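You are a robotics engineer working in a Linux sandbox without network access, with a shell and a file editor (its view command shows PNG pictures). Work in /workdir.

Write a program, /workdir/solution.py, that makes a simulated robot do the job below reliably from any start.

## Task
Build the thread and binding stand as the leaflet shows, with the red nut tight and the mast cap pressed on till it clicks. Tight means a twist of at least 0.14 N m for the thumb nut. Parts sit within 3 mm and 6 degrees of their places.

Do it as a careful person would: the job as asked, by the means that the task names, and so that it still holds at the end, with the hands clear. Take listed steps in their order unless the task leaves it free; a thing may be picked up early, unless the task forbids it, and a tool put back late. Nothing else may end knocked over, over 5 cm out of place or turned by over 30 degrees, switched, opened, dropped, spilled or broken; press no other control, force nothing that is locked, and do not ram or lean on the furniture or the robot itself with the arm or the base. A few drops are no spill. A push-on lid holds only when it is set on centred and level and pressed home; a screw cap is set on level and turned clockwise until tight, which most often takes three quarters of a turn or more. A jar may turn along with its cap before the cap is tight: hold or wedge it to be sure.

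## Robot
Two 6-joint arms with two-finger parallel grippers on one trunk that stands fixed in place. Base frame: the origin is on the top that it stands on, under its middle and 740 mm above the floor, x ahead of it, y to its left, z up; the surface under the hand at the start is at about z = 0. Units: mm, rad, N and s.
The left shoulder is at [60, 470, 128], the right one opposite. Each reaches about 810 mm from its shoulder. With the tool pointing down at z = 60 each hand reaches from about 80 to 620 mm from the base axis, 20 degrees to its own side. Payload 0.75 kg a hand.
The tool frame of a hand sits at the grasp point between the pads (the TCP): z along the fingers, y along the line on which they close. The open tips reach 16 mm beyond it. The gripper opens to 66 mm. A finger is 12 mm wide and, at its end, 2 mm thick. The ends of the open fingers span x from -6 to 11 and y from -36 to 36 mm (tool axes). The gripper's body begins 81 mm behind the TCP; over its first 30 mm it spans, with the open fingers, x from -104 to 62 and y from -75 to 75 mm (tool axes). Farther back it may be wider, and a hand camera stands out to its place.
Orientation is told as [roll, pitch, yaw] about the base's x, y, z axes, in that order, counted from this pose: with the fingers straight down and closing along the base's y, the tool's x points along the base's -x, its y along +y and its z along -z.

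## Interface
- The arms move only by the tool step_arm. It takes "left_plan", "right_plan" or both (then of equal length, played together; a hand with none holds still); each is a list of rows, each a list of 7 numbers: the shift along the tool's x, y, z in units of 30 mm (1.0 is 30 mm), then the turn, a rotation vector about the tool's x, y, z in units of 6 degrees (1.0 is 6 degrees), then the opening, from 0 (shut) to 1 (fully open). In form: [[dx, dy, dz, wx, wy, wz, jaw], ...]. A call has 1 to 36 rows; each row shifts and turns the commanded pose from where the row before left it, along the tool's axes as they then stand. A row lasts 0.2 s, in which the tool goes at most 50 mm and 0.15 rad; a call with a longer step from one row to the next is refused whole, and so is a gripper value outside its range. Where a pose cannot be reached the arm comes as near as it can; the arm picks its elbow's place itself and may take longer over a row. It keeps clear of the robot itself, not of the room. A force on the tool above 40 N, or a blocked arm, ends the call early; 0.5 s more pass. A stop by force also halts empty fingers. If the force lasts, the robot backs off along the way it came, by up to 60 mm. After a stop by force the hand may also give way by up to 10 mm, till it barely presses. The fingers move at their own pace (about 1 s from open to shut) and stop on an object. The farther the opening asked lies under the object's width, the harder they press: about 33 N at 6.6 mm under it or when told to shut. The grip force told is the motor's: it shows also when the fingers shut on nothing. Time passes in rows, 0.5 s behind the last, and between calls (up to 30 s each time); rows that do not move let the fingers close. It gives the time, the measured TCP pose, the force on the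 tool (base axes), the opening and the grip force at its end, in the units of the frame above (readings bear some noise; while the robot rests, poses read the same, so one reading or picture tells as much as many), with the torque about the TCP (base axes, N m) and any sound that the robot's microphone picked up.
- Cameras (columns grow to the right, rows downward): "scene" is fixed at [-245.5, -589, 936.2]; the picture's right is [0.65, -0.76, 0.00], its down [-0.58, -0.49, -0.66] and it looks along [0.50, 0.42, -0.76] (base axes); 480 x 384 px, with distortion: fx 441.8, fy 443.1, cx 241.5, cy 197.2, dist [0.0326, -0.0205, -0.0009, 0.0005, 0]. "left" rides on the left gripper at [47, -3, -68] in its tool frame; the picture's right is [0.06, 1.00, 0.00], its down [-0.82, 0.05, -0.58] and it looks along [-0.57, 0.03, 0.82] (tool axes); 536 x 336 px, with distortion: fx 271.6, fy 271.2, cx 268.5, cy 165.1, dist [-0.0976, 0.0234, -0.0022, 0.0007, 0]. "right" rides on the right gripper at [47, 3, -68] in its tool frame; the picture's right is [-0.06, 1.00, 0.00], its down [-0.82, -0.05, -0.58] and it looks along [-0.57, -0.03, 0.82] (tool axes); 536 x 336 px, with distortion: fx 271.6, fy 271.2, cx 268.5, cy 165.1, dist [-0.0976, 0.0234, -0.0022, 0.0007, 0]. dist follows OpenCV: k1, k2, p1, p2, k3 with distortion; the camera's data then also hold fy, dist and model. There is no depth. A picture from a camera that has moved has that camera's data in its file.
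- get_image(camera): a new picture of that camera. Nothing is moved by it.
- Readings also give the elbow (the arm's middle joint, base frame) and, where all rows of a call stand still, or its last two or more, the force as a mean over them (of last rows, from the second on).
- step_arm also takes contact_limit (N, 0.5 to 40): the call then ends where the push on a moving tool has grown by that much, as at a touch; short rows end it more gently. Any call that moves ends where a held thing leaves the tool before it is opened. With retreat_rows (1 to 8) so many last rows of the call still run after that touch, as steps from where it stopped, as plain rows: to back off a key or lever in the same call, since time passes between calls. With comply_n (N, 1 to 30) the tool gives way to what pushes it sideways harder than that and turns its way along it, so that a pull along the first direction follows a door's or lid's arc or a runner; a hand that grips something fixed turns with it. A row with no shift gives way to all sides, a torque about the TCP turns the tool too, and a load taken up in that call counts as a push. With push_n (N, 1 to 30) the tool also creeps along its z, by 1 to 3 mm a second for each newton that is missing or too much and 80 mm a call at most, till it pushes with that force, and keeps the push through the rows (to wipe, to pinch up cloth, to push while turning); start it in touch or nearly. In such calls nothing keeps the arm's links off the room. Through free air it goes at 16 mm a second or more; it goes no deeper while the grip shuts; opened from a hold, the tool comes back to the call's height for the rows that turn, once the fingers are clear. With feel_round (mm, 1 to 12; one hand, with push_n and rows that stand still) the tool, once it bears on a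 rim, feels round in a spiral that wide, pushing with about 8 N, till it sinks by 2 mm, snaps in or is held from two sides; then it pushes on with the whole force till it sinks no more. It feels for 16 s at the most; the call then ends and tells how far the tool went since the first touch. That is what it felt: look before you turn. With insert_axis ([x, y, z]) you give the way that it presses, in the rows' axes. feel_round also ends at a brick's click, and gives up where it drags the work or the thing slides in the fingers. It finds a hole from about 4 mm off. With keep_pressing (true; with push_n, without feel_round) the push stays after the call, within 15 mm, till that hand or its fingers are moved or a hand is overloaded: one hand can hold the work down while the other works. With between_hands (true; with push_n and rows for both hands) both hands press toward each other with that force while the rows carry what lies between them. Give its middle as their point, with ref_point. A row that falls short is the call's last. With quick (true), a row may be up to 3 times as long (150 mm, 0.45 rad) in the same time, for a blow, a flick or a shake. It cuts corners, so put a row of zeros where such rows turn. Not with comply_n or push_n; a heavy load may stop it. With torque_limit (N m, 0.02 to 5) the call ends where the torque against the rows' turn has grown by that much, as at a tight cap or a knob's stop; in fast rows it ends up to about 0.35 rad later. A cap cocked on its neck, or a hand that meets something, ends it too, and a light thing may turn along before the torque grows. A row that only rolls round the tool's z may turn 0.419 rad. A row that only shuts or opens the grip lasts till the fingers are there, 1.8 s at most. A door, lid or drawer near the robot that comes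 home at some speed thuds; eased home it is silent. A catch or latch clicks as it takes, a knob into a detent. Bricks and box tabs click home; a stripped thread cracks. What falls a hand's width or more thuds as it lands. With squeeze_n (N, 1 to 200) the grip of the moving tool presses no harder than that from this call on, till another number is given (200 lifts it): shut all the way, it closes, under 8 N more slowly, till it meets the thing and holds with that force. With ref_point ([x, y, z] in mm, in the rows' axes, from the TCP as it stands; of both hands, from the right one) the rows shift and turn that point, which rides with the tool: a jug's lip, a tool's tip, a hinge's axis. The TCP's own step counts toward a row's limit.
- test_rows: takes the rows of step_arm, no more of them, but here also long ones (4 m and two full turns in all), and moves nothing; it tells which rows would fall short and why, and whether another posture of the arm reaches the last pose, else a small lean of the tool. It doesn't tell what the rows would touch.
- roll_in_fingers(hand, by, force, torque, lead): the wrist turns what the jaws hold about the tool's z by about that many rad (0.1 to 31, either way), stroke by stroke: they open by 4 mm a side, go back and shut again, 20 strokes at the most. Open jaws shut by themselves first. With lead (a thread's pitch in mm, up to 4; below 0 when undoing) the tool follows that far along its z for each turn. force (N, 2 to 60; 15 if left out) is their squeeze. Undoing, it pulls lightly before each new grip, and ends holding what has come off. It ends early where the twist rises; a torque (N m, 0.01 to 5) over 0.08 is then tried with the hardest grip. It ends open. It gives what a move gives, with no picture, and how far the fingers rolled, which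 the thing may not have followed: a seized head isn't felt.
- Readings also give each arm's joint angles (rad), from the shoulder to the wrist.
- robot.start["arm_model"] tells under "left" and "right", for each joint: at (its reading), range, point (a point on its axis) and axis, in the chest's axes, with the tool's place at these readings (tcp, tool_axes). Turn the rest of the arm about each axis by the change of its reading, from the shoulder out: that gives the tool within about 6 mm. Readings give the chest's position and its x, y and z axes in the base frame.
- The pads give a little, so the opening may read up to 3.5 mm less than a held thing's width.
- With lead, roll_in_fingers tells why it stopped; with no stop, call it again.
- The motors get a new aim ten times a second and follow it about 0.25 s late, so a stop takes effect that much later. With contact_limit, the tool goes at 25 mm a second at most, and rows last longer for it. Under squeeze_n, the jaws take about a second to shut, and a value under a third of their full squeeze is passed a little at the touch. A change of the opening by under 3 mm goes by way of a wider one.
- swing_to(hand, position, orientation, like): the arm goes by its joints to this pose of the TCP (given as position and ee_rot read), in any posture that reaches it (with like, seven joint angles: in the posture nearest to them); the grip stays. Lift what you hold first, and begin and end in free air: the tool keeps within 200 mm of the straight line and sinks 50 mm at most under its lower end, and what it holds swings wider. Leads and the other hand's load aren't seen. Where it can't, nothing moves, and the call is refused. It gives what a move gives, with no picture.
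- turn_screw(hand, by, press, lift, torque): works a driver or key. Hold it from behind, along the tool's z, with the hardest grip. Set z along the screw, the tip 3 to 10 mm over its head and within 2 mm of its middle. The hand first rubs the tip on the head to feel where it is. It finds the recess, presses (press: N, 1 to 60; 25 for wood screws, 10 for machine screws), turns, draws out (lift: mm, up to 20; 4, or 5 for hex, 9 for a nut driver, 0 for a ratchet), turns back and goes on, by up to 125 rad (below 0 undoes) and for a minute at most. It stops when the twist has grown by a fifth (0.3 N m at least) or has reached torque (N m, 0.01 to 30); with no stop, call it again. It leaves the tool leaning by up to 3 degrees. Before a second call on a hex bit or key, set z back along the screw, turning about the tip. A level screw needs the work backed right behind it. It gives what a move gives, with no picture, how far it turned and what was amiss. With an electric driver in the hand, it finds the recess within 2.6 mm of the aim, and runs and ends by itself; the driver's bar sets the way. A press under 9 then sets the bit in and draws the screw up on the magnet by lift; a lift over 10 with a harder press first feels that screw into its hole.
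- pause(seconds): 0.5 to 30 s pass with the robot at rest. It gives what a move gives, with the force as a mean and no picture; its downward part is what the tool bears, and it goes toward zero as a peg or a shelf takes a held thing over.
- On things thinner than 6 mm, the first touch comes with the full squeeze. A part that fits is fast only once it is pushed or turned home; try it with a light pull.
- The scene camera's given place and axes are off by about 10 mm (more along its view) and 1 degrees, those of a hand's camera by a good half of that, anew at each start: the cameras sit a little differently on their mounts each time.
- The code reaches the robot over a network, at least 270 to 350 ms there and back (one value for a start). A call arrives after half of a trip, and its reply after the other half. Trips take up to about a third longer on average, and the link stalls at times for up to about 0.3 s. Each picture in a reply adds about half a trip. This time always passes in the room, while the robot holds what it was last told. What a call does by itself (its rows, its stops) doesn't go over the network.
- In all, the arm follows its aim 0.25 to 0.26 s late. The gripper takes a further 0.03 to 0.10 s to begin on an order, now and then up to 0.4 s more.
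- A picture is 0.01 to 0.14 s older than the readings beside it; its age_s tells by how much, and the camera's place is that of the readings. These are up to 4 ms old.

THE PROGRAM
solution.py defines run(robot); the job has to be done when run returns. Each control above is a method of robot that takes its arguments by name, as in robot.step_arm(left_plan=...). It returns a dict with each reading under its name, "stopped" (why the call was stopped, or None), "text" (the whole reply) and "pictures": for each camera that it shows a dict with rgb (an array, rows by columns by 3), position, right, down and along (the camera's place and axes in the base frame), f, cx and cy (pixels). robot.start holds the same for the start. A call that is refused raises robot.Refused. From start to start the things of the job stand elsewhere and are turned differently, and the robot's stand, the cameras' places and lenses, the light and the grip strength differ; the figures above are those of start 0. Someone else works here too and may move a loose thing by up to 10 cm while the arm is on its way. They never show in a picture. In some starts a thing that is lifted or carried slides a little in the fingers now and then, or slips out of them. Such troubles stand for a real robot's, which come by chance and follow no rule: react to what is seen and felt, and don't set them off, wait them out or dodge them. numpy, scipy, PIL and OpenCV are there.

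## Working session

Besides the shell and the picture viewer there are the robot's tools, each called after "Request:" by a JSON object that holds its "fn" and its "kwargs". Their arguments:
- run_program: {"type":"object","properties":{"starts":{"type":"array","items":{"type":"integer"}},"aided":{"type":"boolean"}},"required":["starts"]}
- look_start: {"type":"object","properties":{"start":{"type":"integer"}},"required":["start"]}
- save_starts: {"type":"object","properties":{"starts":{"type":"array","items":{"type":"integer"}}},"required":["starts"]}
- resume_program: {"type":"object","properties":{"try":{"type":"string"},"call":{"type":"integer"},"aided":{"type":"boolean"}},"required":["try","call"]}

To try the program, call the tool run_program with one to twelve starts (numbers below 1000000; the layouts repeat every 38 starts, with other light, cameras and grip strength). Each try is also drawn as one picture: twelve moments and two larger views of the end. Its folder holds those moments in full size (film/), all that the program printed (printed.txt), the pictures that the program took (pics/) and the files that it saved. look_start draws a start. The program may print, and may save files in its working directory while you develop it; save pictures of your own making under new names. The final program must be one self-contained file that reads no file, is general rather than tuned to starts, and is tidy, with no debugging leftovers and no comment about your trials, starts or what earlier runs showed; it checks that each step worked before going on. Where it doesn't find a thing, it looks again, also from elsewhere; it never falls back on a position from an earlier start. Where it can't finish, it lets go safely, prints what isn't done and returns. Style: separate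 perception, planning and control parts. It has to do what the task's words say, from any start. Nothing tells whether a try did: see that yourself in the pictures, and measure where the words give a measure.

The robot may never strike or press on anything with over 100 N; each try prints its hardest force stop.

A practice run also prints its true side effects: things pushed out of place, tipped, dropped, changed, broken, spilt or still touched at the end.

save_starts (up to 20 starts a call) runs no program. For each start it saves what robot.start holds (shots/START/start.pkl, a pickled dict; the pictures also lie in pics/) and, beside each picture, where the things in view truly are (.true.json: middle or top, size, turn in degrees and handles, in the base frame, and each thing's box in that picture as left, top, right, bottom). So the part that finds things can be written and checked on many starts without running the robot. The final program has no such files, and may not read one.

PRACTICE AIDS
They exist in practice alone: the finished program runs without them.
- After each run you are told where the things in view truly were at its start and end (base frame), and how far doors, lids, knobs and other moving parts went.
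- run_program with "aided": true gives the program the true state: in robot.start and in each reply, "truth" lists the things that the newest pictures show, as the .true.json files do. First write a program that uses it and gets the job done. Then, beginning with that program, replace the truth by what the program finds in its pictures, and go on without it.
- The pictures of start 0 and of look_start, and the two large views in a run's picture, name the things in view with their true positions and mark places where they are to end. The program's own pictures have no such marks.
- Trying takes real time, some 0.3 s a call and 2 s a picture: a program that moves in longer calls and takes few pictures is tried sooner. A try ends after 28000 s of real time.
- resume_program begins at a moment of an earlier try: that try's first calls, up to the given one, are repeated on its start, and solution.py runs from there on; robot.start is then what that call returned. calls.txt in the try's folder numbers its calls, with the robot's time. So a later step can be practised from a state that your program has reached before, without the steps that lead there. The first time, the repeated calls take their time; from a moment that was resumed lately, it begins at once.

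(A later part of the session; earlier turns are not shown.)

View /workdir/v/a.png

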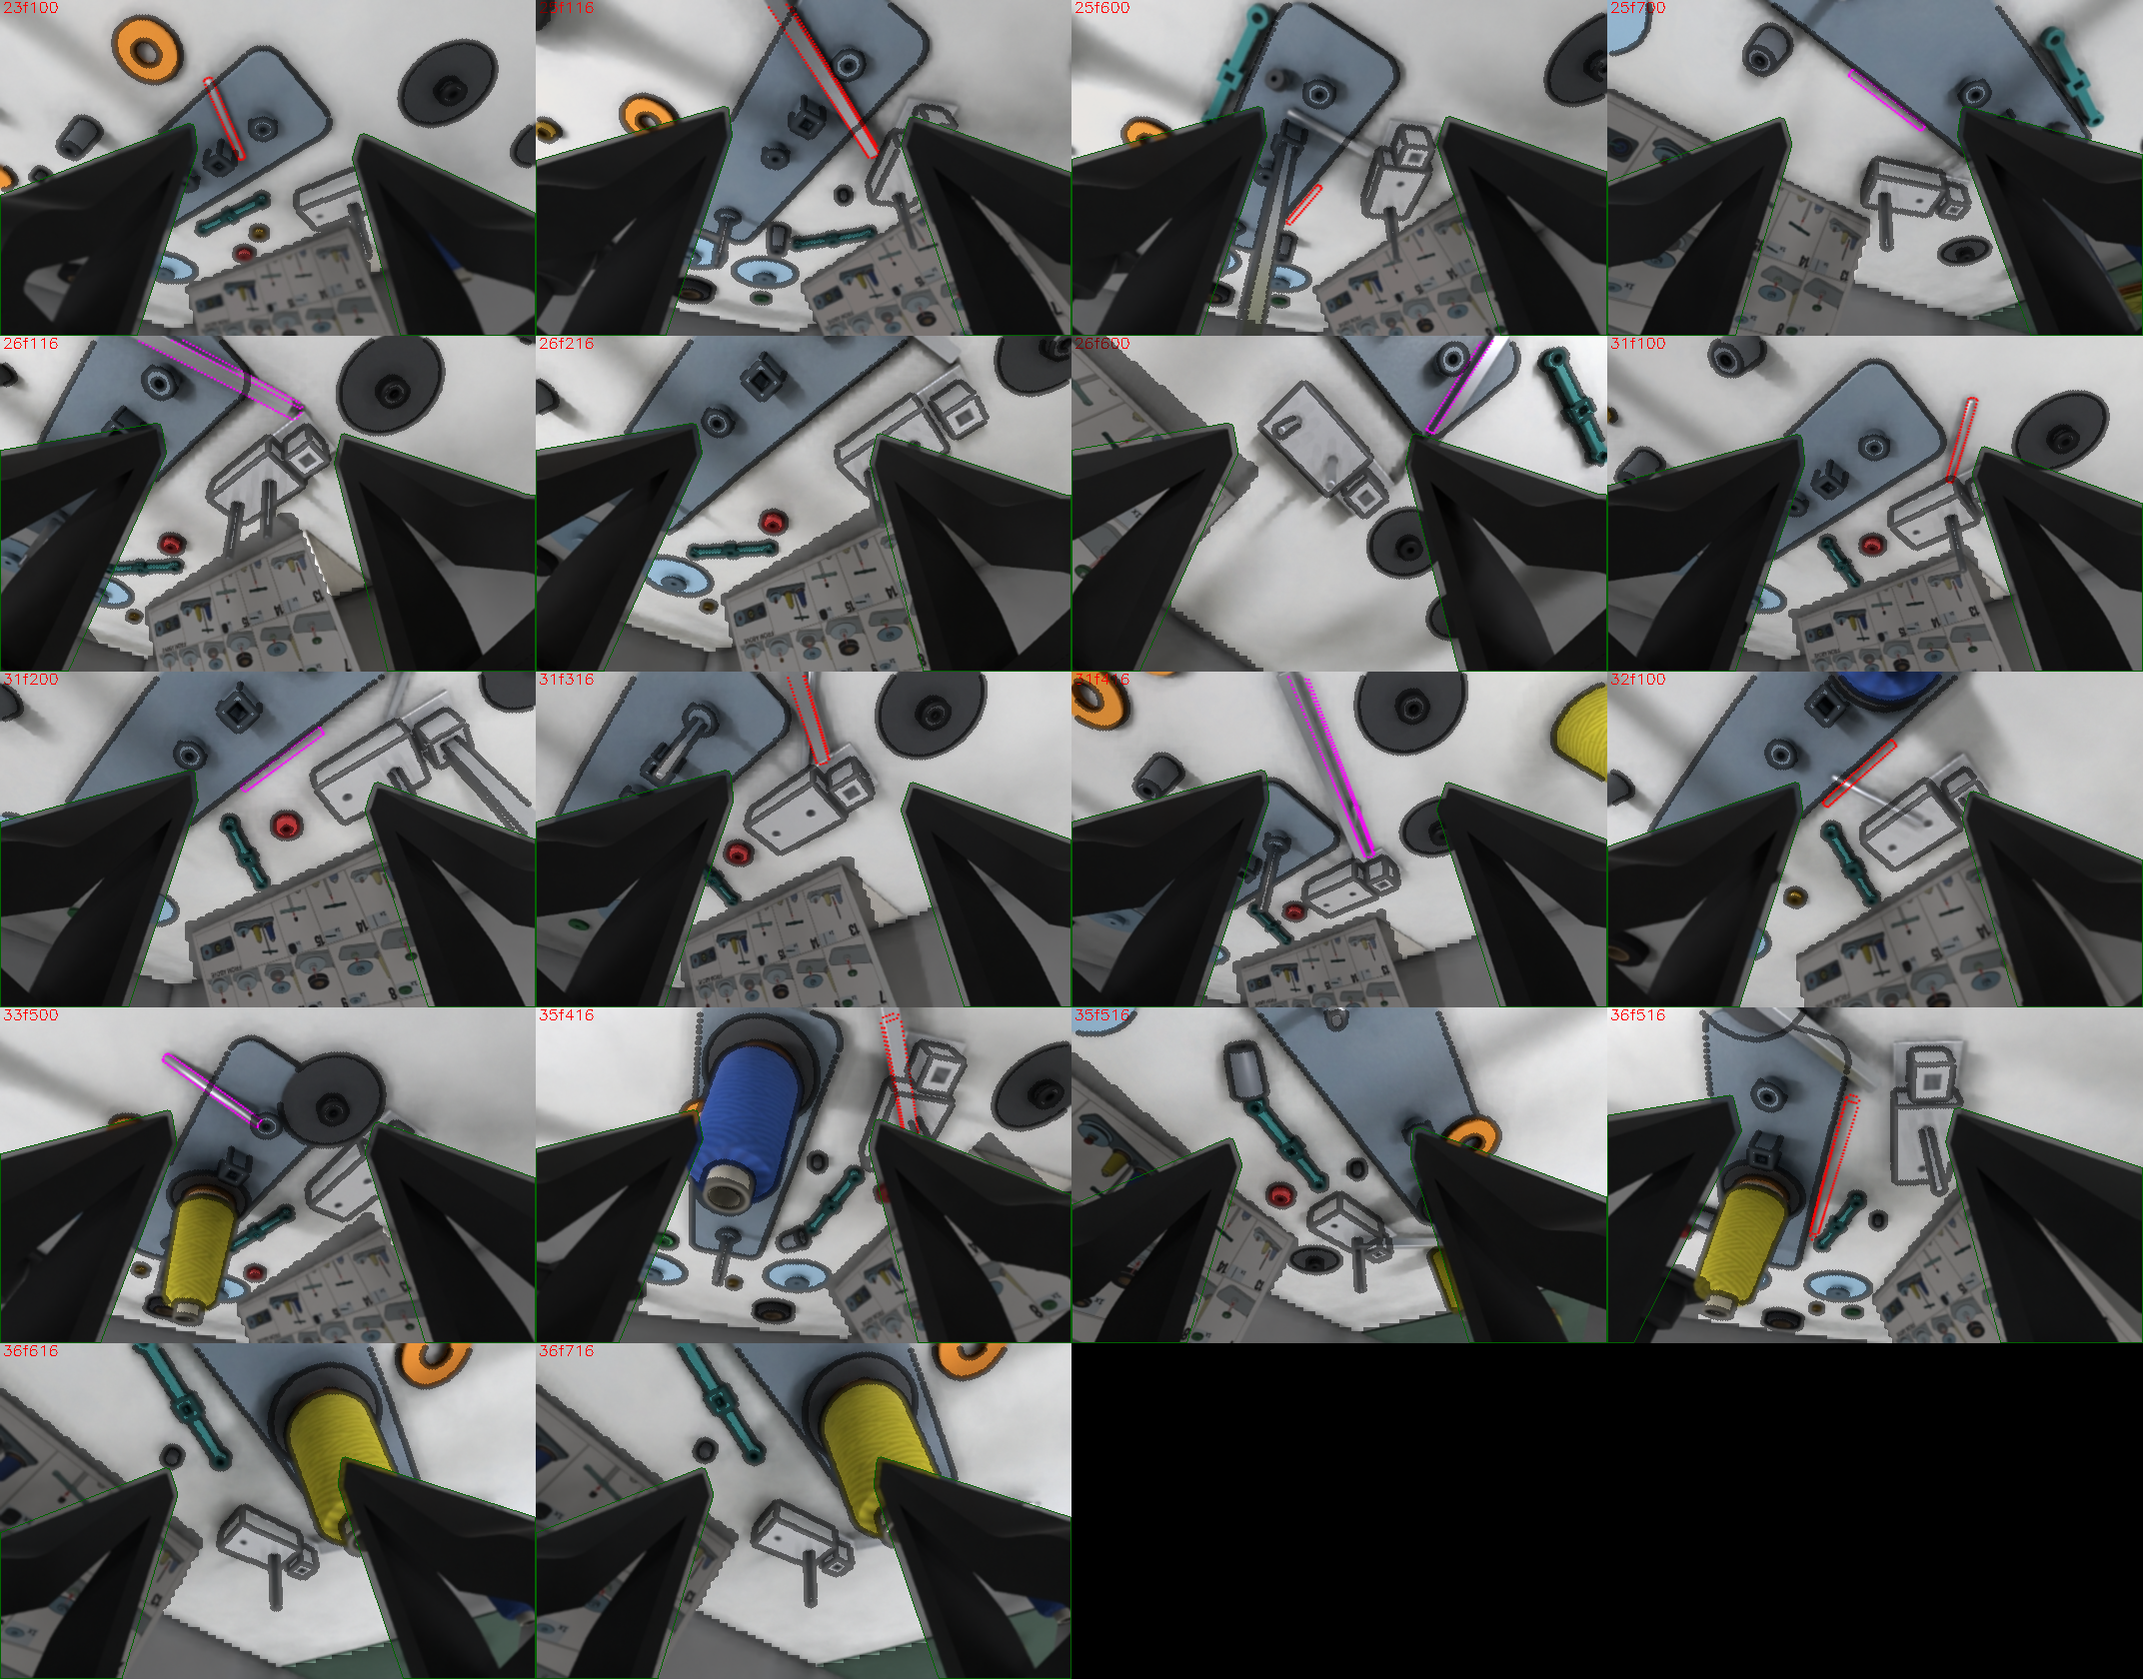

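```bash
cd /workdir; cat src/20_shapes.py
```

```text
# ======================================================================================
# Shapes of the parts (origin: middle of the underside, z up)
# ======================================================================================

RIM, FLANK, LINE = range(3)


class Shape:
    """Edges that a camera can see, and the solid rounds and boxes that hide things."""

    def __init__(self):
        self.edges, self.styles, self.rounds, self.boxes = [], [], [], []

    def edge(self, style, start, end, arc=(0, 2 * np.pi), faint=False):
        """start and end are (x, y, z, radius); a faint edge shows only in silhouette."""
        self.edges.append([*start, *end])
        self.styles.append([style, *arc, faint])
        return self

    def rim(self, z, radius, x=0, y=0, **options):
        return self.edge(RIM, (x, y, z, radius), (x, y, z, radius), **options)

    def line(self, start, end, faint=False):
        return self.edge(LINE, (*start, 0), (*end, 0), faint=faint)

    def lathe(self, *profile, x=0, y=0, sharp=(), plain=()):
        """A turned body from (z, radius) points; sharp rims always show, plain ones never."""
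        for i, (z, radius) in enumerate(profile):
            if i not in plain:
                self.rim(z, radius, x, y, faint=i not in sharp)
        for (z0, r0), (z1, r1) in zip(profile, profile[1:]):
            self.rounds.append([x, y, z0, r0, z1, r1])
            self.edge(FLANK, (x, y, z0, r0), (x, y, z1, r1))
        return self

    def puck(self, height, radius, bevel):
        return self.lathe((0, radius - bevel), (bevel, radius), (height - bevel, radius),
                          (height, radius - bevel))

    def frame(self, z, half_x, half_y, x=0, y=0):
        corners = [(x + i * half_x, y + j * half_y, z) for i, j in ((-1, -1), (1, -1), (1, 1), (-1, 1))]
        for start, end in zip(corners, corners[1:] + corners[:1]):
            self.line(start, end)
        return self

    def box(self, z0, z1, half_x, half_y, x=0, y=0, foot=True):
        self.boxes.append([x - half_x, y - half_y, z0, x + half_x, y + half_y, z1])
        for z in (z1, z0)[:1 + foot]:
            self.frame(z, half_x, half_y, x, y)
        for i in (-half_x, half_x):
            for j in (-half_y, half_y):
                self.line((x + i, y + j, z0), (x + i, y + j, z1))
        return self

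    def join(self, other, x, y, z):
        self.edges += list(other.edges + (x, y, z, 0) * 2)
        self.styles += list(other.styles)
        self.rounds += list(other.rounds + (x, y, z, 0, z, 0))
        self.boxes += list(other.boxes + (x, y, z) * 2)
        return self

    def done(self):
        self.edges, self.styles = np.array(self.edges, float), np.array(self.styles, float)
        self.rounds = np.array(self.rounds, float).reshape(-1, 6)
        self.boxes = np.array(self.boxes, float).reshape(-1, 6)
        angles = np.linspace(0, 2 * np.pi, 24, endpoint=False)
        ring = np.c_[np.cos(angles), np.sin(angles), 0 * angles]
        self.hulls = [np.vstack([ring * r0 + (x, y, z0), ring * r1 + (x, y, z1)])
                      for x, y, z0, r0, z1, r1 in self.rounds]
        self.hulls += [np.array([(x, y, z) for x in box[0::3] for y in box[1::3] for z in box[2::3]])
                       for box in self.boxes]
        points = np.vstack(self.hulls + [self.edges[:, :3], self.edges[:, 4:7]])
        self.low, self.high = points.min(axis=0), points.max(axis=0)
        self.centre = (self.low + self.high) / 2
        self.radius = norm(points - self.centre).max()
        return self

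    def hides(self, points, eye, margin=0.12, span=(0.0, 1.0)):
        """Which points have a solid, shrunk by the margin, on their way to the eye."""
        way = eye - points
        way = np.where(np.abs(way) < 1e-9, 1e-9, way)
        x, y, z0, r0, z1, r1 = self.rounds.T[:, :, None]
        ends = np.stack([z0 + margin - points[:, 2], z1 - margin - points[:, 2]]) / way[:, 2]
        first, last = np.maximum(ends.min(axis=0), span[0]), np.minimum(ends.max(axis=0), span[1])
        slope = (r1 - r0) / (z1 - z0)
        dx, dy, radius = points[:, 0] - x, points[:, 1] - y, r0 - margin + slope * (points[:, 2] - z0)
        a = way[:, 0] ** 2 + way[:, 1] ** 2 - (slope * way[:, 2]) ** 2
        b = dx * way[:, 0] + dy * way[:, 1] - radius * slope * way[:, 2]
        c = dx ** 2 + dy ** 2 - radius ** 2
        nearest = np.clip(-b / np.where(np.abs(a) < 1e-9, 1e-9, a), first, last)
        depth = np.minimum.reduce([a * t * t + 2 * b * t + c for t in (first, last, nearest)])
        ends = np.stack([self.boxes[:, None, :3] + margin - points,
                         self.boxes[:, None, 3:] - margin - points]) / way
        return (((depth < 0) & (first < last)).any(axis=0)
                | (np.maximum(ends.min(axis=0).max(axis=2), span[0])
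                   < np.minimum(ends.max(axis=0).min(axis=2), span[1])).any(axis=0))

    def distance(self, points):
        """How far each point lies outside the solids."""
        x, y, z0, r0, z1, r1 = self.rounds.T[:, :, None]
        level = np.clip(points[:, 2], z0, z1)
        outside = np.hypot(points[:, 0] - x, points[:, 1] - y) - r0 - (r1 - r0) * (level - z0) / (z1 - z0)
        beyond = points - np.clip(points, self.boxes[:, None, :3], self.boxes[:, None, 3:])
        return np.vstack([np.hypot(np.maximum(outside, 0), points[:, 2] - level), norm(beyond)]).min(axis=0)

    def outline(self, eye, pitch):
        """Edge points seen from the eye, about pitch rad apart, and their directions."""
        samples = [np.zeros((0, 3))]
        for i, (edge, (style, first, last, _)) in enumerate(zip(self.edges, self.styles)):
            sight = eye - (edge[:3] + edge[4:7]) / 2
            distance = math.sqrt(sight @ sight)
            if style == RIM:
                count = int(np.clip(edge[3] * (last - first) / distance / pitch, 4, 120))
                angles = first + (np.arange(count) + 0.5) / count * (last - first)
                samples.append(np.c_[np.full(count, i), np.zeros(count), angles])
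                continue
            along = edge[4:7] - edge[:3]
            length = math.sqrt(max(along @ along - (along @ sight / distance) ** 2, 0))
            count = int(min(length / distance / pitch, 80))
            angles = [0.0]
            if style == FLANK:
                sight = eye - edge[:3]
                cosine = (edge[3] + (edge[7] - edge[3]) / along[2] * sight[2]) / (norm(sight[:2]) + 1e-9)
                angles = [math.atan2(sight[1], sight[0]) + side * math.acos(cosine)
                          for side in (-1, 1) if abs(cosine) < 0.95]
            for angle in angles if count > 1 else ():
                samples.append(np.c_[np.full(count - 1, i), np.arange(1, count) / count, np.full(count - 1, angle)])
        index, share, angle = np.vstack(samples).T
        edges, styles = self.edges[index.astype(int)], self.styles[index.astype(int)]

        def point(share, angle):
            middle = edges[:, :4] + share[:, None] * (edges[:, 4:] - edges[:, :4])
            return middle[:, :3] + middle[:, 3:] * np.c_[np.cos(angle), np.sin(angle), 0 * angle]

        points, on_rim = point(share, angle), styles[:, 0] == RIM
        directions = point(share + 1e-3 * ~on_rim, angle + 1e-3 * on_rim) - points
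        shown = ~self.hides(points, eye) & ~((styles[:, 3] > 0) & self.hides(points, eye, span=(-1.0, 0.0)))
        return points[shown], directions[shown] / norm(directions[shown])[:, None]


OUTER_PIN_Y, MAST_Y, INNER_PIN_Y, STUD_Y = 144.7, 82.7, 20.7, -122.4
BASE_TOP, PIN_SOCKET_TOP, MAST_SOCKET_TOP, BOSS_TOP, SHAFT_TOP, STUD_TOP = 15.0, 32.8, 43.0, 24.0, 85.0, 97.0
MAST_SHOULDER, MAST_LENGTH, PIN_LENGTH, RACK_FLOOR = 226.0, 246.0, 100.0, 6.0
RACK_PIN_YS = (-48.0, -96.0)
LEAFLET_LEAN = 0.545
FITTINGS = (("socket", OUTER_PIN_Y), ("socket", INNER_PIN_Y), ("mast socket", MAST_Y), ("stud", STUD_Y))


def deck_shape():
    """The base without its fittings."""
    shape, half_x, half_y = Shape(), 37.4, 177.2
    for z0, z1, radius in ((3.9, 14, 20.2), (14, BASE_TOP, 19.4)):
        shape.boxes += [[-half_x - radius, -half_y, z0, half_x + radius, half_y, z1],
                        [-half_x, -half_y - radius, z0, half_x, half_y + radius, z1]]
        shape.rounds += [[i * half_x, j * half_y, z0, radius, z1, radius] for i in (-1, 1) for j in (-1, 1)]
    for z, radius in ((3.9, 20.2), (14, 20.2), (BASE_TOP, 19.4)):
        for k, (i, j) in enumerate(((1, 1), (-1, 1), (-1, -1), (1, -1))):
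            shape.rim(z, radius, i * half_x, j * half_y, arc=(k * np.pi / 2, (k + 1) * np.pi / 2), faint=True)
        for i in (-1, 1):
            shape.line((i * (half_x + radius), -half_y, z), (i * (half_x + radius), half_y, z), faint=True)
            shape.line((-half_x, i * (half_y + radius), z), (half_x, i * (half_y + radius), z), faint=True)
    return shape


def stud_shape():
    shape = Shape()
    for z0, z1, radius in ((BASE_TOP, BOSS_TOP, 14.8), (BOSS_TOP, SHAFT_TOP, 5), (SHAFT_TOP, STUD_TOP, 4)):
        shape.lathe((z0 - BASE_TOP, radius), (z1 - BASE_TOP, radius), plain=[0], sharp=[1])
    return shape


def guide_shape():
    shape = Shape().box(0, 12, 9.8, 9.8).frame(12, 4.4, 4.4)
    shape.boxes.append([-4.7, -62.1, 0, 4.7, 62.1, 12])
    for side in (-1, 1):
        shape.lathe((0, 8.5), (12, 8.5), y=side * 62.1, sharp=[0]).rim(12, 4.2, y=side * 62.1)
        for x in (-4.7, 4.7):
            for z in (0, 12):
                shape.line((x, side * 9.8, z), (x, side * 55, z), faint=True)
    return shape


def cone_shape():
    shape = Shape().lathe((10, 34), (102, 24.6), (108, 16), sharp=[0], plain=[2])
    return shape.lathe((108, 12), (120, 12), sharp=[0, 1]).rim(120, 9)


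def post_shape():
    """The robot's own pole, which leans backward."""
    shape = Shape().lathe((0, 52), (70, 52), (130, 30))
    for x, z0, z1 in ((-10, 70, 150), (-45, 150, 250), (-80, 250, 350), (-115, 350, 600)):
        shape.lathe((z0, 35), (z1, 35), x=x)
    return shape


SHAPES = {kind: shape.done() for kind, shape in {
    "deck": deck_shape(),
    "socket": Shape().lathe((0, 11.8), (17.5, 11.8), plain=[0], sharp=[1]).rim(17.5, 4.1),
    "mast socket": Shape().box(0, 28, 10.9, 10.9).frame(28, 6.4, 6.4),
    "stud": stud_shape(),
    "rack": Shape().box(0, 31.4, 28.2, 45.9, y=-69.8).box(RACK_FLOOR, 38.4, 14.7, 14.7),
    "leaflet": Shape().box(0, 297, 1.5, 210, x=1.5),
    "arm foot": Shape().lathe((0, 108), (75, 98)).lathe((75, 62), (130, 62)).box(0, 60, 60, 45, x=-140),
    "post": post_shape(),
    "pin": Shape().lathe((0, 3.2), (0.8, 4), (PIN_LENGTH - 0.8, 4), (PIN_LENGTH, 3.2)),
    "plate": Shape().puck(2.9, 46, 0.3).lathe((2.9, 10.9), (15, 10.9), sharp=[0, 1]).rim(15, 4.25),
    "foam": Shape().puck(9, 28.9, 0.6).rim(9, 11.7),
    "holder": Shape().lathe((0, 15.3), (35, 13.1), (41, 11), sharp=[0, 2]).rim(41, 4.3),
    "blue cone": cone_shape(),
    "yellow cone": cone_shape(),
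    "felt": Shape().puck(8, 20, 0.9).rim(8, 5.3),
    "disc": Shape().puck(3.9, 65, 0.3).lathe((3.9, 17.9), (15, 17.9), plain=[0], sharp=[1]).rim(15, 5.2),
    "roll": Shape().puck(22, 48, 1.3).rim(22, 22.6).rim(22, 19.5),
    "collar": Shape().puck(12, 12, 0.9).rim(12, 5.3),
    "nut": Shape().lathe((0, 10), (3.8, 10), plain=[1]).lathe((3.8, 15.7), (14.8, 15.7), (16, 14.5)).rim(16, 3.9),
    "mast": Shape().box(0, MAST_SHOULDER, 6, 6).box(MAST_SHOULDER, MAST_LENGTH, 4, 4, foot=False),
    "guide": guide_shape(),
    "cap": Shape().lathe((0, 8.8), (11.6, 8.8), (14.7, 7.4), sharp=[0]),
}.items()}
SHAPES["base"] = reduce(lambda shape, fitting: shape.join(SHAPES[fitting[0]], 0, fitting[1], BASE_TOP),
                        FITTINGS, deck_shape()).done()

# A finger, from the middle of the closed jaws (tool axes): the edges that the hand's camera
# sees, and the corners of its blade and root.
FINGER_EDGES = np.array([[(8.5, 1.15, 15.15), (16.1, 18.35, -23.3)], [(9.0, 0, 14.4), (-1.1, -0.1, 14.3)],
                         [(-0.7, -0.25, 16.0), (-18.3, 4.7, -32.5)]])
FINGER_HULLS = ([(9, 0, 15.5), (8.5, 1.3, 15.5), (-1, -0.2, 15.5), (20.5, 28, -45), (20, 5, -45),
                 (-30, 7.5, -62), (-30, 36, -62)],
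                [(x, y, z) for x, z in ((19, -40), (26, -47), (26, -60), (-25, -62)) for y in (6.5, 42)])
FULL_OPENING = 66.0
PAD = np.array([4.0, 0.0, 15.5])        # middle of the fingertips' ends, in the tool frame


def finger_places(points, opening):
    """The points of both fingers at an opening."""
    return [(np.asarray(points, float) + (0, opening / 2, 0)) * (1, side, 1) for side in (-1, 1)]


def jaws_shape(opening):
    shape = Shape()
    for start, end in np.vstack(finger_places(FINGER_EDGES, opening)):
        shape.line(start + 0.1 * (end - start), end - 0.1 * (end - start))
    return shape.done()


# Slices of a finger (z, x from, x to, y from, y to, balls) and balls (x, y, z, radius), in tool axes
FINGER_SLICES = ((13.5, -1.5, 9.5, 0, 3, 3), (8, -3.5, 10.5, 0.7, 5, 3), (1, -6, 12, 1.4, 8, 3),
                 (-9, -10, 13.5, 2.4, 12.5, 3), (-21, -14, 16, 3.6, 17.5, 3), (-36, -20, 19, 5, 24, 3),
                 (-54, -28, 26, 6, 38, 2), (-72, -28, 26, 6, 42, 2))
HAND_BALLS = np.array([(x, y, -98, 18) for x in (-14, 14) for y in (-36, -12, 12, 36)]
                      + [(0, 0, -130, 36), (0, 0, -165, 34), (0, 0, -200, 38), (48, 0, -80, 20),
                         (-48, 0, -112, 22), (-82, -7, -105, 23), (-82, 7, -105, 23)], float)
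ARM_BALLS = ([(1, 0, 0, z, 44) for z in range(60, 301, 60)] + [(2, 0, 0, z, 42) for z in range(0, 300, 50)])


def finger_balls(opening):
    balls = np.array([(x, (y0 + y1 + opening) / 2, z, (y1 - y0) / 2) for z, x0, x1, y0, y1, count in FINGER_SLICES
                      for x in np.linspace(x0 + (y1 - y0) / 2, x1 - (y1 - y0) / 2, count)])
    return np.vstack([balls, balls * (1, -1, 1, 1)])


def arm_balls(frames, tool_balls):
    """Centres (postures, balls, 3) and radii of the balls that stand for an arm."""
    links = np.array([ball[0] for ball in ARM_BALLS] + [6] * len(tool_balls))
    balls = np.vstack([np.array(ARM_BALLS, float)[:, 1:], tool_balls])
    frames = frames.reshape(-1, 7, 4, 4)[:, links]
    return np.einsum("knij,nj->kni", frames[..., :3, :3], balls[:, :3]) + frames[..., :3, 3], balls[:, 3]


class Balls:
    """An arm as something that hides things."""

    def __init__(self, centres, radii):
        self.centres, self.radii = centres, radii
        self.centre = centres.mean(axis=0)
        self.radius = (norm(centres - self.centre) + radii).max()

    def hides(self, points, eye, margin=0.0):
        way, offsets = points - eye, self.centres - eye
        lengths = (way * way).sum(axis=1)[:, None]
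        along = way @ offsets.T
        share = np.clip(along / lengths, 0, 1)
        return ((offsets ** 2).sum(axis=1) - 2 * share * along + share ** 2 * lengths < (self.radii - 3 * margin) ** 2).any(axis=1)
```

```bash
cd /workdir; cat src/38_scene.py
```

```text
# ======================================================================================
# Perception 3: finding things by colour and following them by their edges
# ======================================================================================

# log(red / green), log(blue / green), leeway of both, and the range of log brightness (table: 0)
COLOURS = {
    "base": (-0.12, 0.10, 0.07, -1.0, -0.25), "disc": (-0.19, 0.12, 0.08, -0.6, 0.3),
    "blue cone": (-0.36, 0.55, 0.22, -1.7, -0.3), "yellow cone": (0.06, -1.05, 0.3, -1.3, 0.0),
    "foam": (0.42, -0.82, 0.2, -1.0, 0.0), "felt": (-0.62, -0.42, 0.22, -1.6, -0.5),
    "guide": (-0.6, 0.01, 0.24, -1.6, -0.4), "nut": (1.05, 0.04, 0.42, -1.6, -0.4),
    "collar": (0.22, -0.8, 0.34, -1.7, 0.0), "roll": (0.01, 0.06, 0.12, -2.6, -1.1),
    "plate": (-0.02, 0.03, 0.08, -1.8, -0.75), "holder": (-0.04, 0.05, 0.08, -1.6, -0.5),
    "cap": (-0.02, 0.05, 0.1, -2.3, -0.8)}
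STEEL = (-0.01, 0.03, 0.07, -1.3, 0.4)
COUNTS = {"pin": 2, "plate": 2, "foam": 2, "holder": 2, "disc": 2}
POLES = ("pin", "mast")
TURN_MATTERS = ("base", "rack", "guide", "mast", "leaflet")
TABLE = ((-90, 820), (-860, 660))
NEAREST_WALLS = (680.0, -580.0)         # x of the wall ahead and y of the wall on the right, till they are seen
GLIMPSED, ATTESTED = 1.2, 4.0          # the evidence of one good sighting at the most, and of several
HELD_CREEP = np.array([0.15, 0.05, 0.15, 0.003, 0.005, 0.002])     # along and about the tool's axes
HELD_SLIDE = np.array([3.0, 0.2, 3.0, 0.02, 0.06, 0.01])


def colour_mask(picture, kind):
    red, blue, leeway, darkest, brightest = COLOURS.get(kind, STEEL)
    shades = picture.shades
    return ((np.hypot(shades[..., 0] - red, shades[..., 1] - blue) < leeway)
            & (shades[..., 2] > darkest) & (shades[..., 2] < brightest))


def stands_out(picture, kind, frame, free):
    """Whether a thing's silhouette has its colour, and most of what lies round it has another."""
    body = picture.silhouette(SHAPES[kind].hulls, frame)
    inner, ring = (grown(1 - body, 1) == 0) & free, (grown(body, 5) > grown(body, 2)) & free
    if not inner.any() or not ring.any():
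        return False
    unlike = norm((picture.shades[ring] - np.median(picture.shades[inner], axis=0)) * (3, 3, 1))
    return colour_mask(picture, kind)[inner].mean() > 0.55 and np.mean(unlike > (0.6 if kind == "cap" else 0.25)) > 0.55


def votes(pictures, merit_of, points, frames):
    """For each pose, the merit that the pictures hold at the points, per point."""
    spots = (np.einsum("kij,nj->kni", frames[:, :3, :3], points) + frames[:, None, :3, 3]).astype(np.float32)
    total = np.zeros(len(frames))
    for picture in pictures:
        local = to_local(picture.pose.astype(np.float32), spots)
        pixels = np.rint(picture.pixels(local)).astype(int)
        inside = ((pixels >= 0) & (pixels < picture.size)).all(axis=-1) & (local[..., 2] < 750)
        pixels[~inside] = 0
        total += (merit_of[picture][pixels[..., 1], pixels[..., 0]] * inside).mean(axis=1)
    return total


def resting(kind, across):
    """Deviations of a thing that lies on something level."""
    return [across, across, 0.02, 1e-4, 1e-4, across / 200 if kind in TURN_MATTERS else 1e-5]


class Thing(Body):
    """A part. `place` is "table", "rack", "hand", "seat" (on the stand, not yet home) or "stand";
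    `evidence` counts good sightings."""

    def __init__(self, states, kind, parent, local, deviations, place="table"):
        super().__init__(states, parent, local, deviations)
        self.kind, self.shape, self.place, self.evidence = kind, SHAPES[kind], place, 0.0

    @property
    def is_glimpse(self):
        return self.place == "table" and self.evidence <= GLIMPSED


class World:
    def __init__(self, start):
        self.states = Filter()
        self.arms = {side: ArmModel(self.states, side, start) for side in SHOULDERS}
        self.things = []
        self.trial = Body(self.states, None, np.eye(4), np.zeros(6))
        self.last_seen, self.walls, self.bumps = {}, list(NEAREST_WALLS), {side: [] for side in SHOULDERS}
        self.fixtures = [(SHAPES["arm foot"], pose((*shoulder[:2], 0))) for shoulder in SHOULDERS.values()]
        self.fixtures.append((SHAPES["post"], pose()))

    def add(self, kind, parent, local, deviations, place="table"):
        self.things.append(Thing(self.states, kind, parent, local, deviations, place))
        return self.things[-1]

    def all(self, kind, *places):
        """The things of a kind, the best attested first."""
        found = [thing for thing in self.things if thing.kind == kind and (not places or thing.place in places)]
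        return sorted(found, key=lambda thing: -thing.evidence)

    def one(self, kind):
        return next(iter(self.all(kind)), None)

    def loose(self, kind):
        """The well attested parts of a kind that are still to be taken."""
        things = [thing for thing in self.all(kind, "table", "rack") if not thing.is_glimpse]
        return things[:COUNTS.get(kind, 1)]

    def misses(self, kind):
        return len(self.loose(kind) + self.all(kind, "hand", "seat", "stand")) < COUNTS.get(kind, 1)

    def solid_things(self):
        return [thing for thing in self.things if thing.evidence > 0.7 or thing.place != "table" or thing.kind not in COLOURS]

    def screens(self):
        """The large things that hide parts of the table."""
        return [(thing.shape, thing.pose) for thing in self.all("leaflet")] + self.fixtures

    def forget(self, thing):
        """Drops a thing, with all that stands on it."""
        self.last_seen[thing.kind] = thing.position
        self.things = [other for other in self.things if thing not in (other, other.parent)]

    def add_fallen(self, kind, frame):
        """Adds a part in any pose, in place of what has been glimpsed there."""
        self.things = [thing for thing in self.things if not (
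            thing.is_glimpse and SHAPES[kind].distance(to_local(frame, thing.position[None]))[0] < thing.shape.high[0] + 10)]
        tilt = min(0.04, 1.5 / SHAPES[kind].radius)
        self.add(kind, None, frame, [1.5, 1.5, 4 if kind in POLES else 1.5, tilt, tilt, 0.03 if kind in TURN_MATTERS else 1e-5]).evidence = ATTESTED

    def detail_base(self):
        """From now on the sockets and the stud are measured each by itself."""
        base = self.one("base")
        self.things = [thing for thing in self.things if thing.kind != "base" or thing is base]
        base.shape, base.place = SHAPES["deck"], "stand"
        for kind, y in FITTINGS:
            self.add(kind, base, pose((0, y, BASE_TOP)), [0.25, 0.25, 0.1, 0.002, 0.002, 0.002], "stand")

    def grasp(self, thing, arm, grip):
        """Hangs a thing on the hand whose fingers have just shut on it and drawn it to their middle."""
        tips = to_world(thing.pose @ grip, PAD)
        thing.pass_to(arm, [0.3, 0.3, 0.2, 0.006, 0.006, 0.006])
        thing.place = "hand"
        thing.shake(arm.pose @ pose(PAD), [0, 5, 0, 0.01, 0, 0])
        rates = arm.pose[:3, 1] @ self.relative_spread(thing, arm, tips)[0][:3]
        weight = np.array([[1 / 0.4 ** 2]])
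        self.states.measure(rates[None], weight, -weight[0] * to_local(arm.pose, tips)[1])

    def disturb(self, base, pole):
        """Allows that the base has crept, and that a pole has rocked in its socket."""
        self.states.loosen(base.part, resting("base", 0.05) * np.array([1, 1, 0, 0, 0, 1]))
        if pole:
            pole.shake(pole.pose @ pose((0, 0, 10)), [0, 0, 0, 0.002, 0.002, 0])

    def relative_spread(self, body, other, point):
        rates = twist_at(point) @ (body.rates() - other.rates())
        return rates, rates @ self.states.spread @ rates.T

    def prepare(self, picture, body, shape):
        """A fit for a body, with the rates of its measurement and the doubt that no picture removes."""
        camera = self.arms[picture.camera].camera
        picture.pose, frame = camera.pose, body.pose
        rates, spread = self.relative_spread(body, camera, frame[:3, 3])
        sight = to_world(frame, shape.centre) - picture.eye
        floor = np.diag([(0.03 + 0.0005 * norm(sight)) ** 2] * 3 + [0.003 ** 2] * 3)
        floor[:3, :3] += 0.005 ** 2 * np.outer(sight, sight) + (shape is SHAPES["deck"]) * 0.6 ** 2 * np.eye(3)
        carry = twist_at(frame[:3, 3] - to_world(frame, shape.centre))
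        floor = carry @ floor @ carry.T
        blockers = [(thing.shape, thing.pose) for thing in self.things if thing is not body]
        return Fit(picture, shape, frame, spread + floor, blockers), rates, floor

    def accept(self, fit, rates, floor):
        damping = np.linalg.inv(np.eye(6) + fit.weight @ floor)
        self.states.measure(rates, damping @ fit.weight, damping @ fit.pull)
        fit.picture.pose = self.arms[fit.picture.camera].camera.pose

    def calibrate_fingers(self, pictures):
        """Places a camera relative to its fingers, the one thing that is dark in all its pictures of an opening."""
        picture = copy(pictures[0])
        picture.image = np.clip(np.max([each.image for each in pictures], axis=0), 80, 150)
        self.aim(picture)
        arm, picture.blocked[:] = self.arms[picture.camera], 0
        rates, spread = self.relative_spread(arm, arm.camera, arm.pose[:3, 3])
        floor = np.diag(np.square([0.2, 0.2, 0.3, 0.003, 0.003, 0.003]))
        fit = Fit(picture, jaws_shape(picture.opening), arm.pose, spread + floor)
        fit.seek()
        good = fit.refine((14, 9, 6, 4, 3, 2, 1.5)) and fit.support > 0.6 and fit.surprise < 40
        picture.fits.append((fit, good, "fingers"))
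        if good:
            self.accept(fit, rates, floor)
        return good

    def aim(self, picture):
        """Sets the camera's arm to its posture in the picture and marks what the robot itself hides."""
        arm = self.arms[picture.camera]
        arm.read(picture.told @ inverse(arm.mount))
        picture.pose, picture.blocked[:] = arm.camera.pose, 0
        picture.block_fingers(arm.pose, 4)

    def track(self, picture, thing, least=0.55):
        """Measures a known thing. True if it is there, False if it should show but does not fit, else None."""
        if thing.kind == "leaflet" or norm(thing.position - picture.eye) > (750 if thing.kind == "base" else 600):
            return None
        if thing.place == "hand":
            return self.track_held(picture, thing)
        fit, rates, floor = self.prepare(picture, thing, thing.shape)
        if len(fit.local) < 16 or (fit.share < 0.3 and thing.place == "table" and thing.kind in COLOURS.keys() - {"base"}):
            return None
        fit.seek()
        good = fit.refine() and fit.support > least and fit.surprise < 25
        if good and thing.place == "table" and thing.kind in COLOURS and thing.evidence < ATTESTED:
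            good = stands_out(picture, thing.kind, fit.frame, picture.blocked == 0)
        picture.fits.append((fit, good, thing.kind))
        if good:
            self.accept(fit, rates, floor)
            thing.evidence += fit.support * fit.share
        return good

    def regain(self, picture, thing):
        """Tries again on a thing that did not fit, allowing that it was nudged and that the arm is further off."""
        spread, root = self.states.spread.copy(), thing.parent or thing
        self.states.loosen(root.part, resting(root.kind, 5))
        self.states.loosen(self.arms[picture.camera].play, 1.5 * ArmModel.PLAY)
        if thing.kind in POLES:
            thing.shake(thing.pose, [0, 0, 0, 0.015, 0.015, 0])
        good = self.track(picture, thing, 0.68)
        if not good:
            self.states.spread = spread
        return bool(good)

    def track_held(self, picture, thing):
        """Measures a thing in the fingers, where it may have slid or swung about the fingertips."""
        tips = thing.parent.pose @ pose(PAD - (0, 0, 2))
        known, spread = thing.pose, self.states.spread.copy()
        trials = []
        swings = (None, 0, *(side * 0.15 * step for step in range(1, 6) for side in (-1, 1)))
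        end_on = thing.kind == "pin" and thing.parent.side == picture.camera
        for swing in swings[:1] if end_on else swings:
            self.states.spread = spread.copy()
            thing.move_to(tips @ pose(rotation=about(1, swing or 0)) @ inverse(tips) @ known)
            thing.shake(tips, HELD_CREEP if swing is None else HELD_SLIDE)
            fit, rates, floor = self.prepare(picture, thing, thing.shape)
            if len(fit.local) >= 16:
                fit.seek()
                if fit.refine():
                    merit = fit.match - 0.004 * fit.surprise - (0 if swing is None else 0.04 + 0.1 * abs(swing))
                    trials.append((merit, fit, rates, floor, self.states.spread))
            if swing == 0 and (not trials or max(trial[1].support for trial in trials) > 0.7):
                break
        self.states.spread = spread
        thing.move_to(known)
        if not trials:
            return None
        _, fit, rates, floor, spread = max(trials, key=lambda trial: trial[0])
        picture.fits.append((fit, fit.support > 0.55, thing.kind))
        if fit.support > 0.55:
            self.states.spread = spread
            thing.move_to(fit.start)
            self.accept(fit, rates, floor)
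        return fit.support > 0.55

    def absorb(self, picture, subjects=()):
        """Updates everything that a picture shows, the plainest things first; returns those that were measured."""
        def plainness(thing):
            share = picture.shows(to_world(thing.pose, np.vstack(thing.shape.hulls))).mean()
            return (thing.place != "hand", thing.kind not in POLES,
                    share ** 1.5 * min(thing.shape.radius / norm(thing.position - picture.eye), 0.1))

        self.aim(picture)
        verdicts = {}
        for thing in sorted(self.things, key=plainness, reverse=True):
            verdicts[thing] = self.track(picture, thing)
            if verdicts[thing] is False and thing in subjects and thing.place != "hand":
                verdicts[thing] = self.regain(picture, thing)
        free = (picture.blocked | picture.arm_silhouette() | picture.screened(self.screens())) == 0
        for thing, verdict in verdicts.items():
            if verdict is False and thing.place == "table" and self.is_gone(picture, thing):
                self.forget(thing)
            elif thing.kind != "leaflet" and (verdict is not False or thing.place != "table" or thing.kind not in COLOURS):
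                free &= grown(picture.silhouette(thing.shape.hulls, thing.pose), 2) == 0
        found = [thing for kind in COLOURS if len(self.all(kind, "stand", "hand")) < COUNTS.get(kind, 1)
                 for thing in self.discover(picture, kind, free)]
        picture.free = free
        return [thing for thing, verdict in verdicts.items() if verdict] + found

    def is_gone(self, picture, thing):
        """Whether the picture shows bare table where the thing should be."""
        area = (picture.silhouette(thing.shape.hulls, thing.pose) > 0) & (picture.blocked == 0)
        if thing.kind not in COLOURS or area.sum() < 40:
            return False
        shades = picture.shades[area]
        return np.mean((shades[:, 2] > -0.35) & (norm(shades[:, :2]) < 0.06)) > 0.75

    def discover(self, picture, kind, free):
        """New things of a kind among the free pixels, which shrink by what is found."""
        colour, found, shape = colour_mask(picture, kind), [], SHAPES[kind]
        blobs = cv2.morphologyEx((colour & free).astype(np.uint8), cv2.MORPH_OPEN, np.ones((3, 3), np.uint8))
        count, labels, stats, centres = cv2.connectedComponentsWithStats(blobs)
        for blob in np.argsort(-stats[1:, 4])[:8] + 1:
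            spot = picture.at_height(centres[blob], shape.centre[2])[0]
            if (stats[blob, 4] < 14 or not all(low < v < high for v, (low, high) in zip(spot, TABLE))
                    or norm(spot - picture.eye) > 620):
                continue
            yaw = 0.0
            if kind == "guide":
                cloud = picture.at_height(np.argwhere(labels == blob)[:, ::-1], shape.centre[2])
                along = np.linalg.eigh(np.cov(np.nan_to_num(cloud[:, :2] - spot[:2]).T))[1][:, 1]
                yaw = wrap(math.atan2(along[1], along[0]) - np.pi / 2, np.pi)
            frame = pose((*spot[:2], 0), about(2, yaw))
            if not 0.2 < stats[blob, 4] / (picture.silhouette(shape.hulls, frame).sum() + 1) < 2.5:
                continue
            frame = self.cover(picture, shape, frame, np.where(colour & free, 1.0, -1.0 * free))
            thing = self.confirm(picture, kind, frame, free)
            if thing:
                free &= grown(picture.silhouette(shape.hulls, thing.pose), 2) == 0
                found.append(thing)
        return found

    @staticmethod
    def cover(picture, shape, frame, merit):
        """Shifts a shape over the table till its silhouette covers the most merit."""
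        for reach in (0.6, 0.15, 0.05):
            mask = picture.silhouette(shape.hulls, frame)
            left, top, width, height = cv2.boundingRect(mask)
            if not width:
                break
            pad = int(reach * max(width, height)) + 2
            area = np.pad(merit.astype(np.float32), pad)[top:top + height + 2 * pad, left:left + width + 2 * pad]
            scores = cv2.matchTemplate(area, mask[top:top + height, left:left + width].astype(np.float32), cv2.TM_CCORR)
            steps = np.arange(-pad, pad + 1)
            shift = np.array(cv2.minMaxLoc(scores - 0.02 * np.hypot(steps, steps[:, None]))[3]) - pad
            middle = np.array([left + width / 2, top + height / 2])
            ends = picture.at_height([middle, middle + shift], shape.centre[2])
            frame = shifted(frame, np.nan_to_num(ends[1] - ends[0]))
        return frame

    def confirm(self, picture, kind, frame, free):
        """Adds a thing near this pose if its edges and colour bear it out."""
        shape = SHAPES[kind]
        rivals = [thing for thing in self.things if thing.place == "table" and thing.kind in COLOURS
                  and norm(thing.position - frame[:3, 3]) < thing.shape.high[0] + shape.high[0] - 4]
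        self.trial.hang(None, frame, resting(kind, 10))
        fit, rates, floor = self.prepare(picture, self.trial, shape)
        fit.blockers = [(solid, where) for solid, where in fit.blockers
                        if all(norm(where[:3, 3] - rival.position) > 0.01 for rival in rivals)]
        fit.trace()
        if not fit.refine((10, 7, 5, 3, 2, 1.5) if kind == "base" else (4, 3, 2, 1.5)):
            return None
        good = (fit.support > 0.7 and fit.share > (0.3 if kind == "base" else 0.6) and fit.surprise < 25
                and stands_out(picture, kind, fit.frame, free)
                and all(rival.kind == kind or rival.evidence < 1.5 for rival in rivals))
        picture.fits.append((fit, good, "new " + kind))
        if not good:
            return None
        self.things = [thing for thing in self.things if thing not in rivals]
        thing = self.add(kind, None, frame, resting(kind, 10))
        self.accept(fit, self.relative_spread(thing, self.arms[picture.camera].camera, frame[:3, 3])[0], floor)
        thing.evidence = fit.support * fit.share
        return thing

    def find_walls(self, pictures):
        """A wall shows by the dark line along its foot."""
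        merit_of = {}
        for picture in pictures:
            ridge = cv2.morphologyEx(np.maximum(picture.shades[..., 2], -0.6), cv2.MORPH_BLACKHAT, np.ones((21, 21), np.uint8))
            merit_of[picture] = np.clip(ridge * 10 - 0.5, -0.5, 1) * picture.free
        for axis, span in enumerate(((-600, 600), (0, 700))):
            outward = np.sign(NEAREST_WALLS[axis])
            places = NEAREST_WALLS[axis] + outward * np.arange(-30, 300, 4)
            line = np.outer(np.linspace(*span, 40), np.eye(3)[1 - axis])
            score = votes(pictures, merit_of, line, pose(np.outer(places, np.eye(3)[axis])))
            if score.max() > 0.6:
                self.walls[axis] = places[score.argmax()] + outward * 6

    def find_leaflet(self, pictures):
        """The leaflet is the board that is covered in fine print."""
        merit_of = {}
        for picture in pictures:
            paper = cv2.morphologyEx(picture.shades[..., 2], cv2.MORPH_CLOSE, np.ones((9, 9)))
            marks = np.uint8((paper > -0.2) & (paper - picture.shades[..., 2] > 0.08) & picture.free)
            printed = cv2.morphologyEx(cv2.morphologyEx(marks, cv2.MORPH_CLOSE, np.ones((21, 21))), cv2.MORPH_OPEN, np.ones((11, 11)))
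            merit_of[picture] = (1.6 * printed - 0.6) * picture.free
        points = np.array([(0, y, z) for y in np.linspace(-195, 195, 9) for z in np.linspace(20, 280, 5)])
        margin = np.array([(-10, y, -15) for y in np.linspace(-195, 195, 9)]
                          + [(0, y, z) for y in (-225, 225) for z in np.linspace(20, 280, 4)])
        best = np.array([(TABLE[0][1] + 300) / 2, 0.0, 0.0])
        for reach, step in (((250, 600, 0.0), (20, 20, 1)), ((20, 20, 0.12), (5, 5, 0.04))):
            grid = best + np.stack(np.meshgrid(*(np.arange(-r, r + s / 2, s) for r, s in zip(reach, step))), -1).reshape(-1, 3)
            frames = pose(grid * (1, 1, 0), about(2, grid[:, 2]) @ about(1, LEAFLET_LEAN))
            score = votes(pictures, merit_of, points, frames) - votes(pictures, merit_of, margin, frames) / 2
            best = grid[score.argmax()]
        if score.max() > 0.3:
            self.add("leaflet", None, frames[score.argmax()], np.zeros(6))
        return score.max()

    def find_rack(self, pictures):
        """The rack shows by the three grey poles that stand in it."""
        merit_of = {}
        for picture in pictures:
            shades = picture.shades
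            ridge = cv2.morphologyEx(np.maximum(shades[..., 2], -0.8), cv2.MORPH_BLACKHAT, np.ones((21, 21), np.uint8))
            grey = (norm(shades[..., :2]) < 0.06) & (shades[..., 2] > -0.8)
            merit_of[picture] = (np.clip(ridge * 10 - 0.7, -0.7, 1) * grey - 0.7 * ~grey) * (picture.blocked == 0)
        mast = np.array([(0, 0, z) for z in np.linspace(50, 220, 8)])
        pins = np.array([(0, y, z) for y in RACK_PIN_YS for z in np.linspace(45, 100, 4)])
        grid = np.stack(np.meshgrid(np.arange(150, TABLE[0][1] - 100, 5), np.arange(-400, 560, 5), [0]), -1).reshape(-1, 3)
        spots = grid[np.argsort(-votes(pictures, merit_of, mast, pose(grid)))[:25]]
        nearby = np.array([(x, y, 0) for x in (-1.25, 1.25) for y in (-1.25, 1.25)])
        frames = pose((spots[:, None] + nearby).reshape(-1, 1, 3), about(2, np.arange(0, 2 * np.pi, 0.03))).reshape(-1, 4, 4)
        score = votes(pictures, merit_of, np.vstack([mast[::2], pins]), frames)
        if score.max() > 0.8:
            rack = self.add("rack", None, frames[score.argmax()], [2, 2, 0.02, 1e-4, 1e-4, 0.03])
            rack.evidence = ATTESTED
            for kind, y in (("mast", 0), ("pin", RACK_PIN_YS[0]), ("pin", RACK_PIN_YS[1])):
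                slack = [0.2, 0.2, 0.05, 0.008, 0.008, 0.02 if kind == "mast" else 1e-5]
                self.add(kind, rack, pose((0, y, RACK_FLOOR)), slack, "rack")
        return score.max()
```

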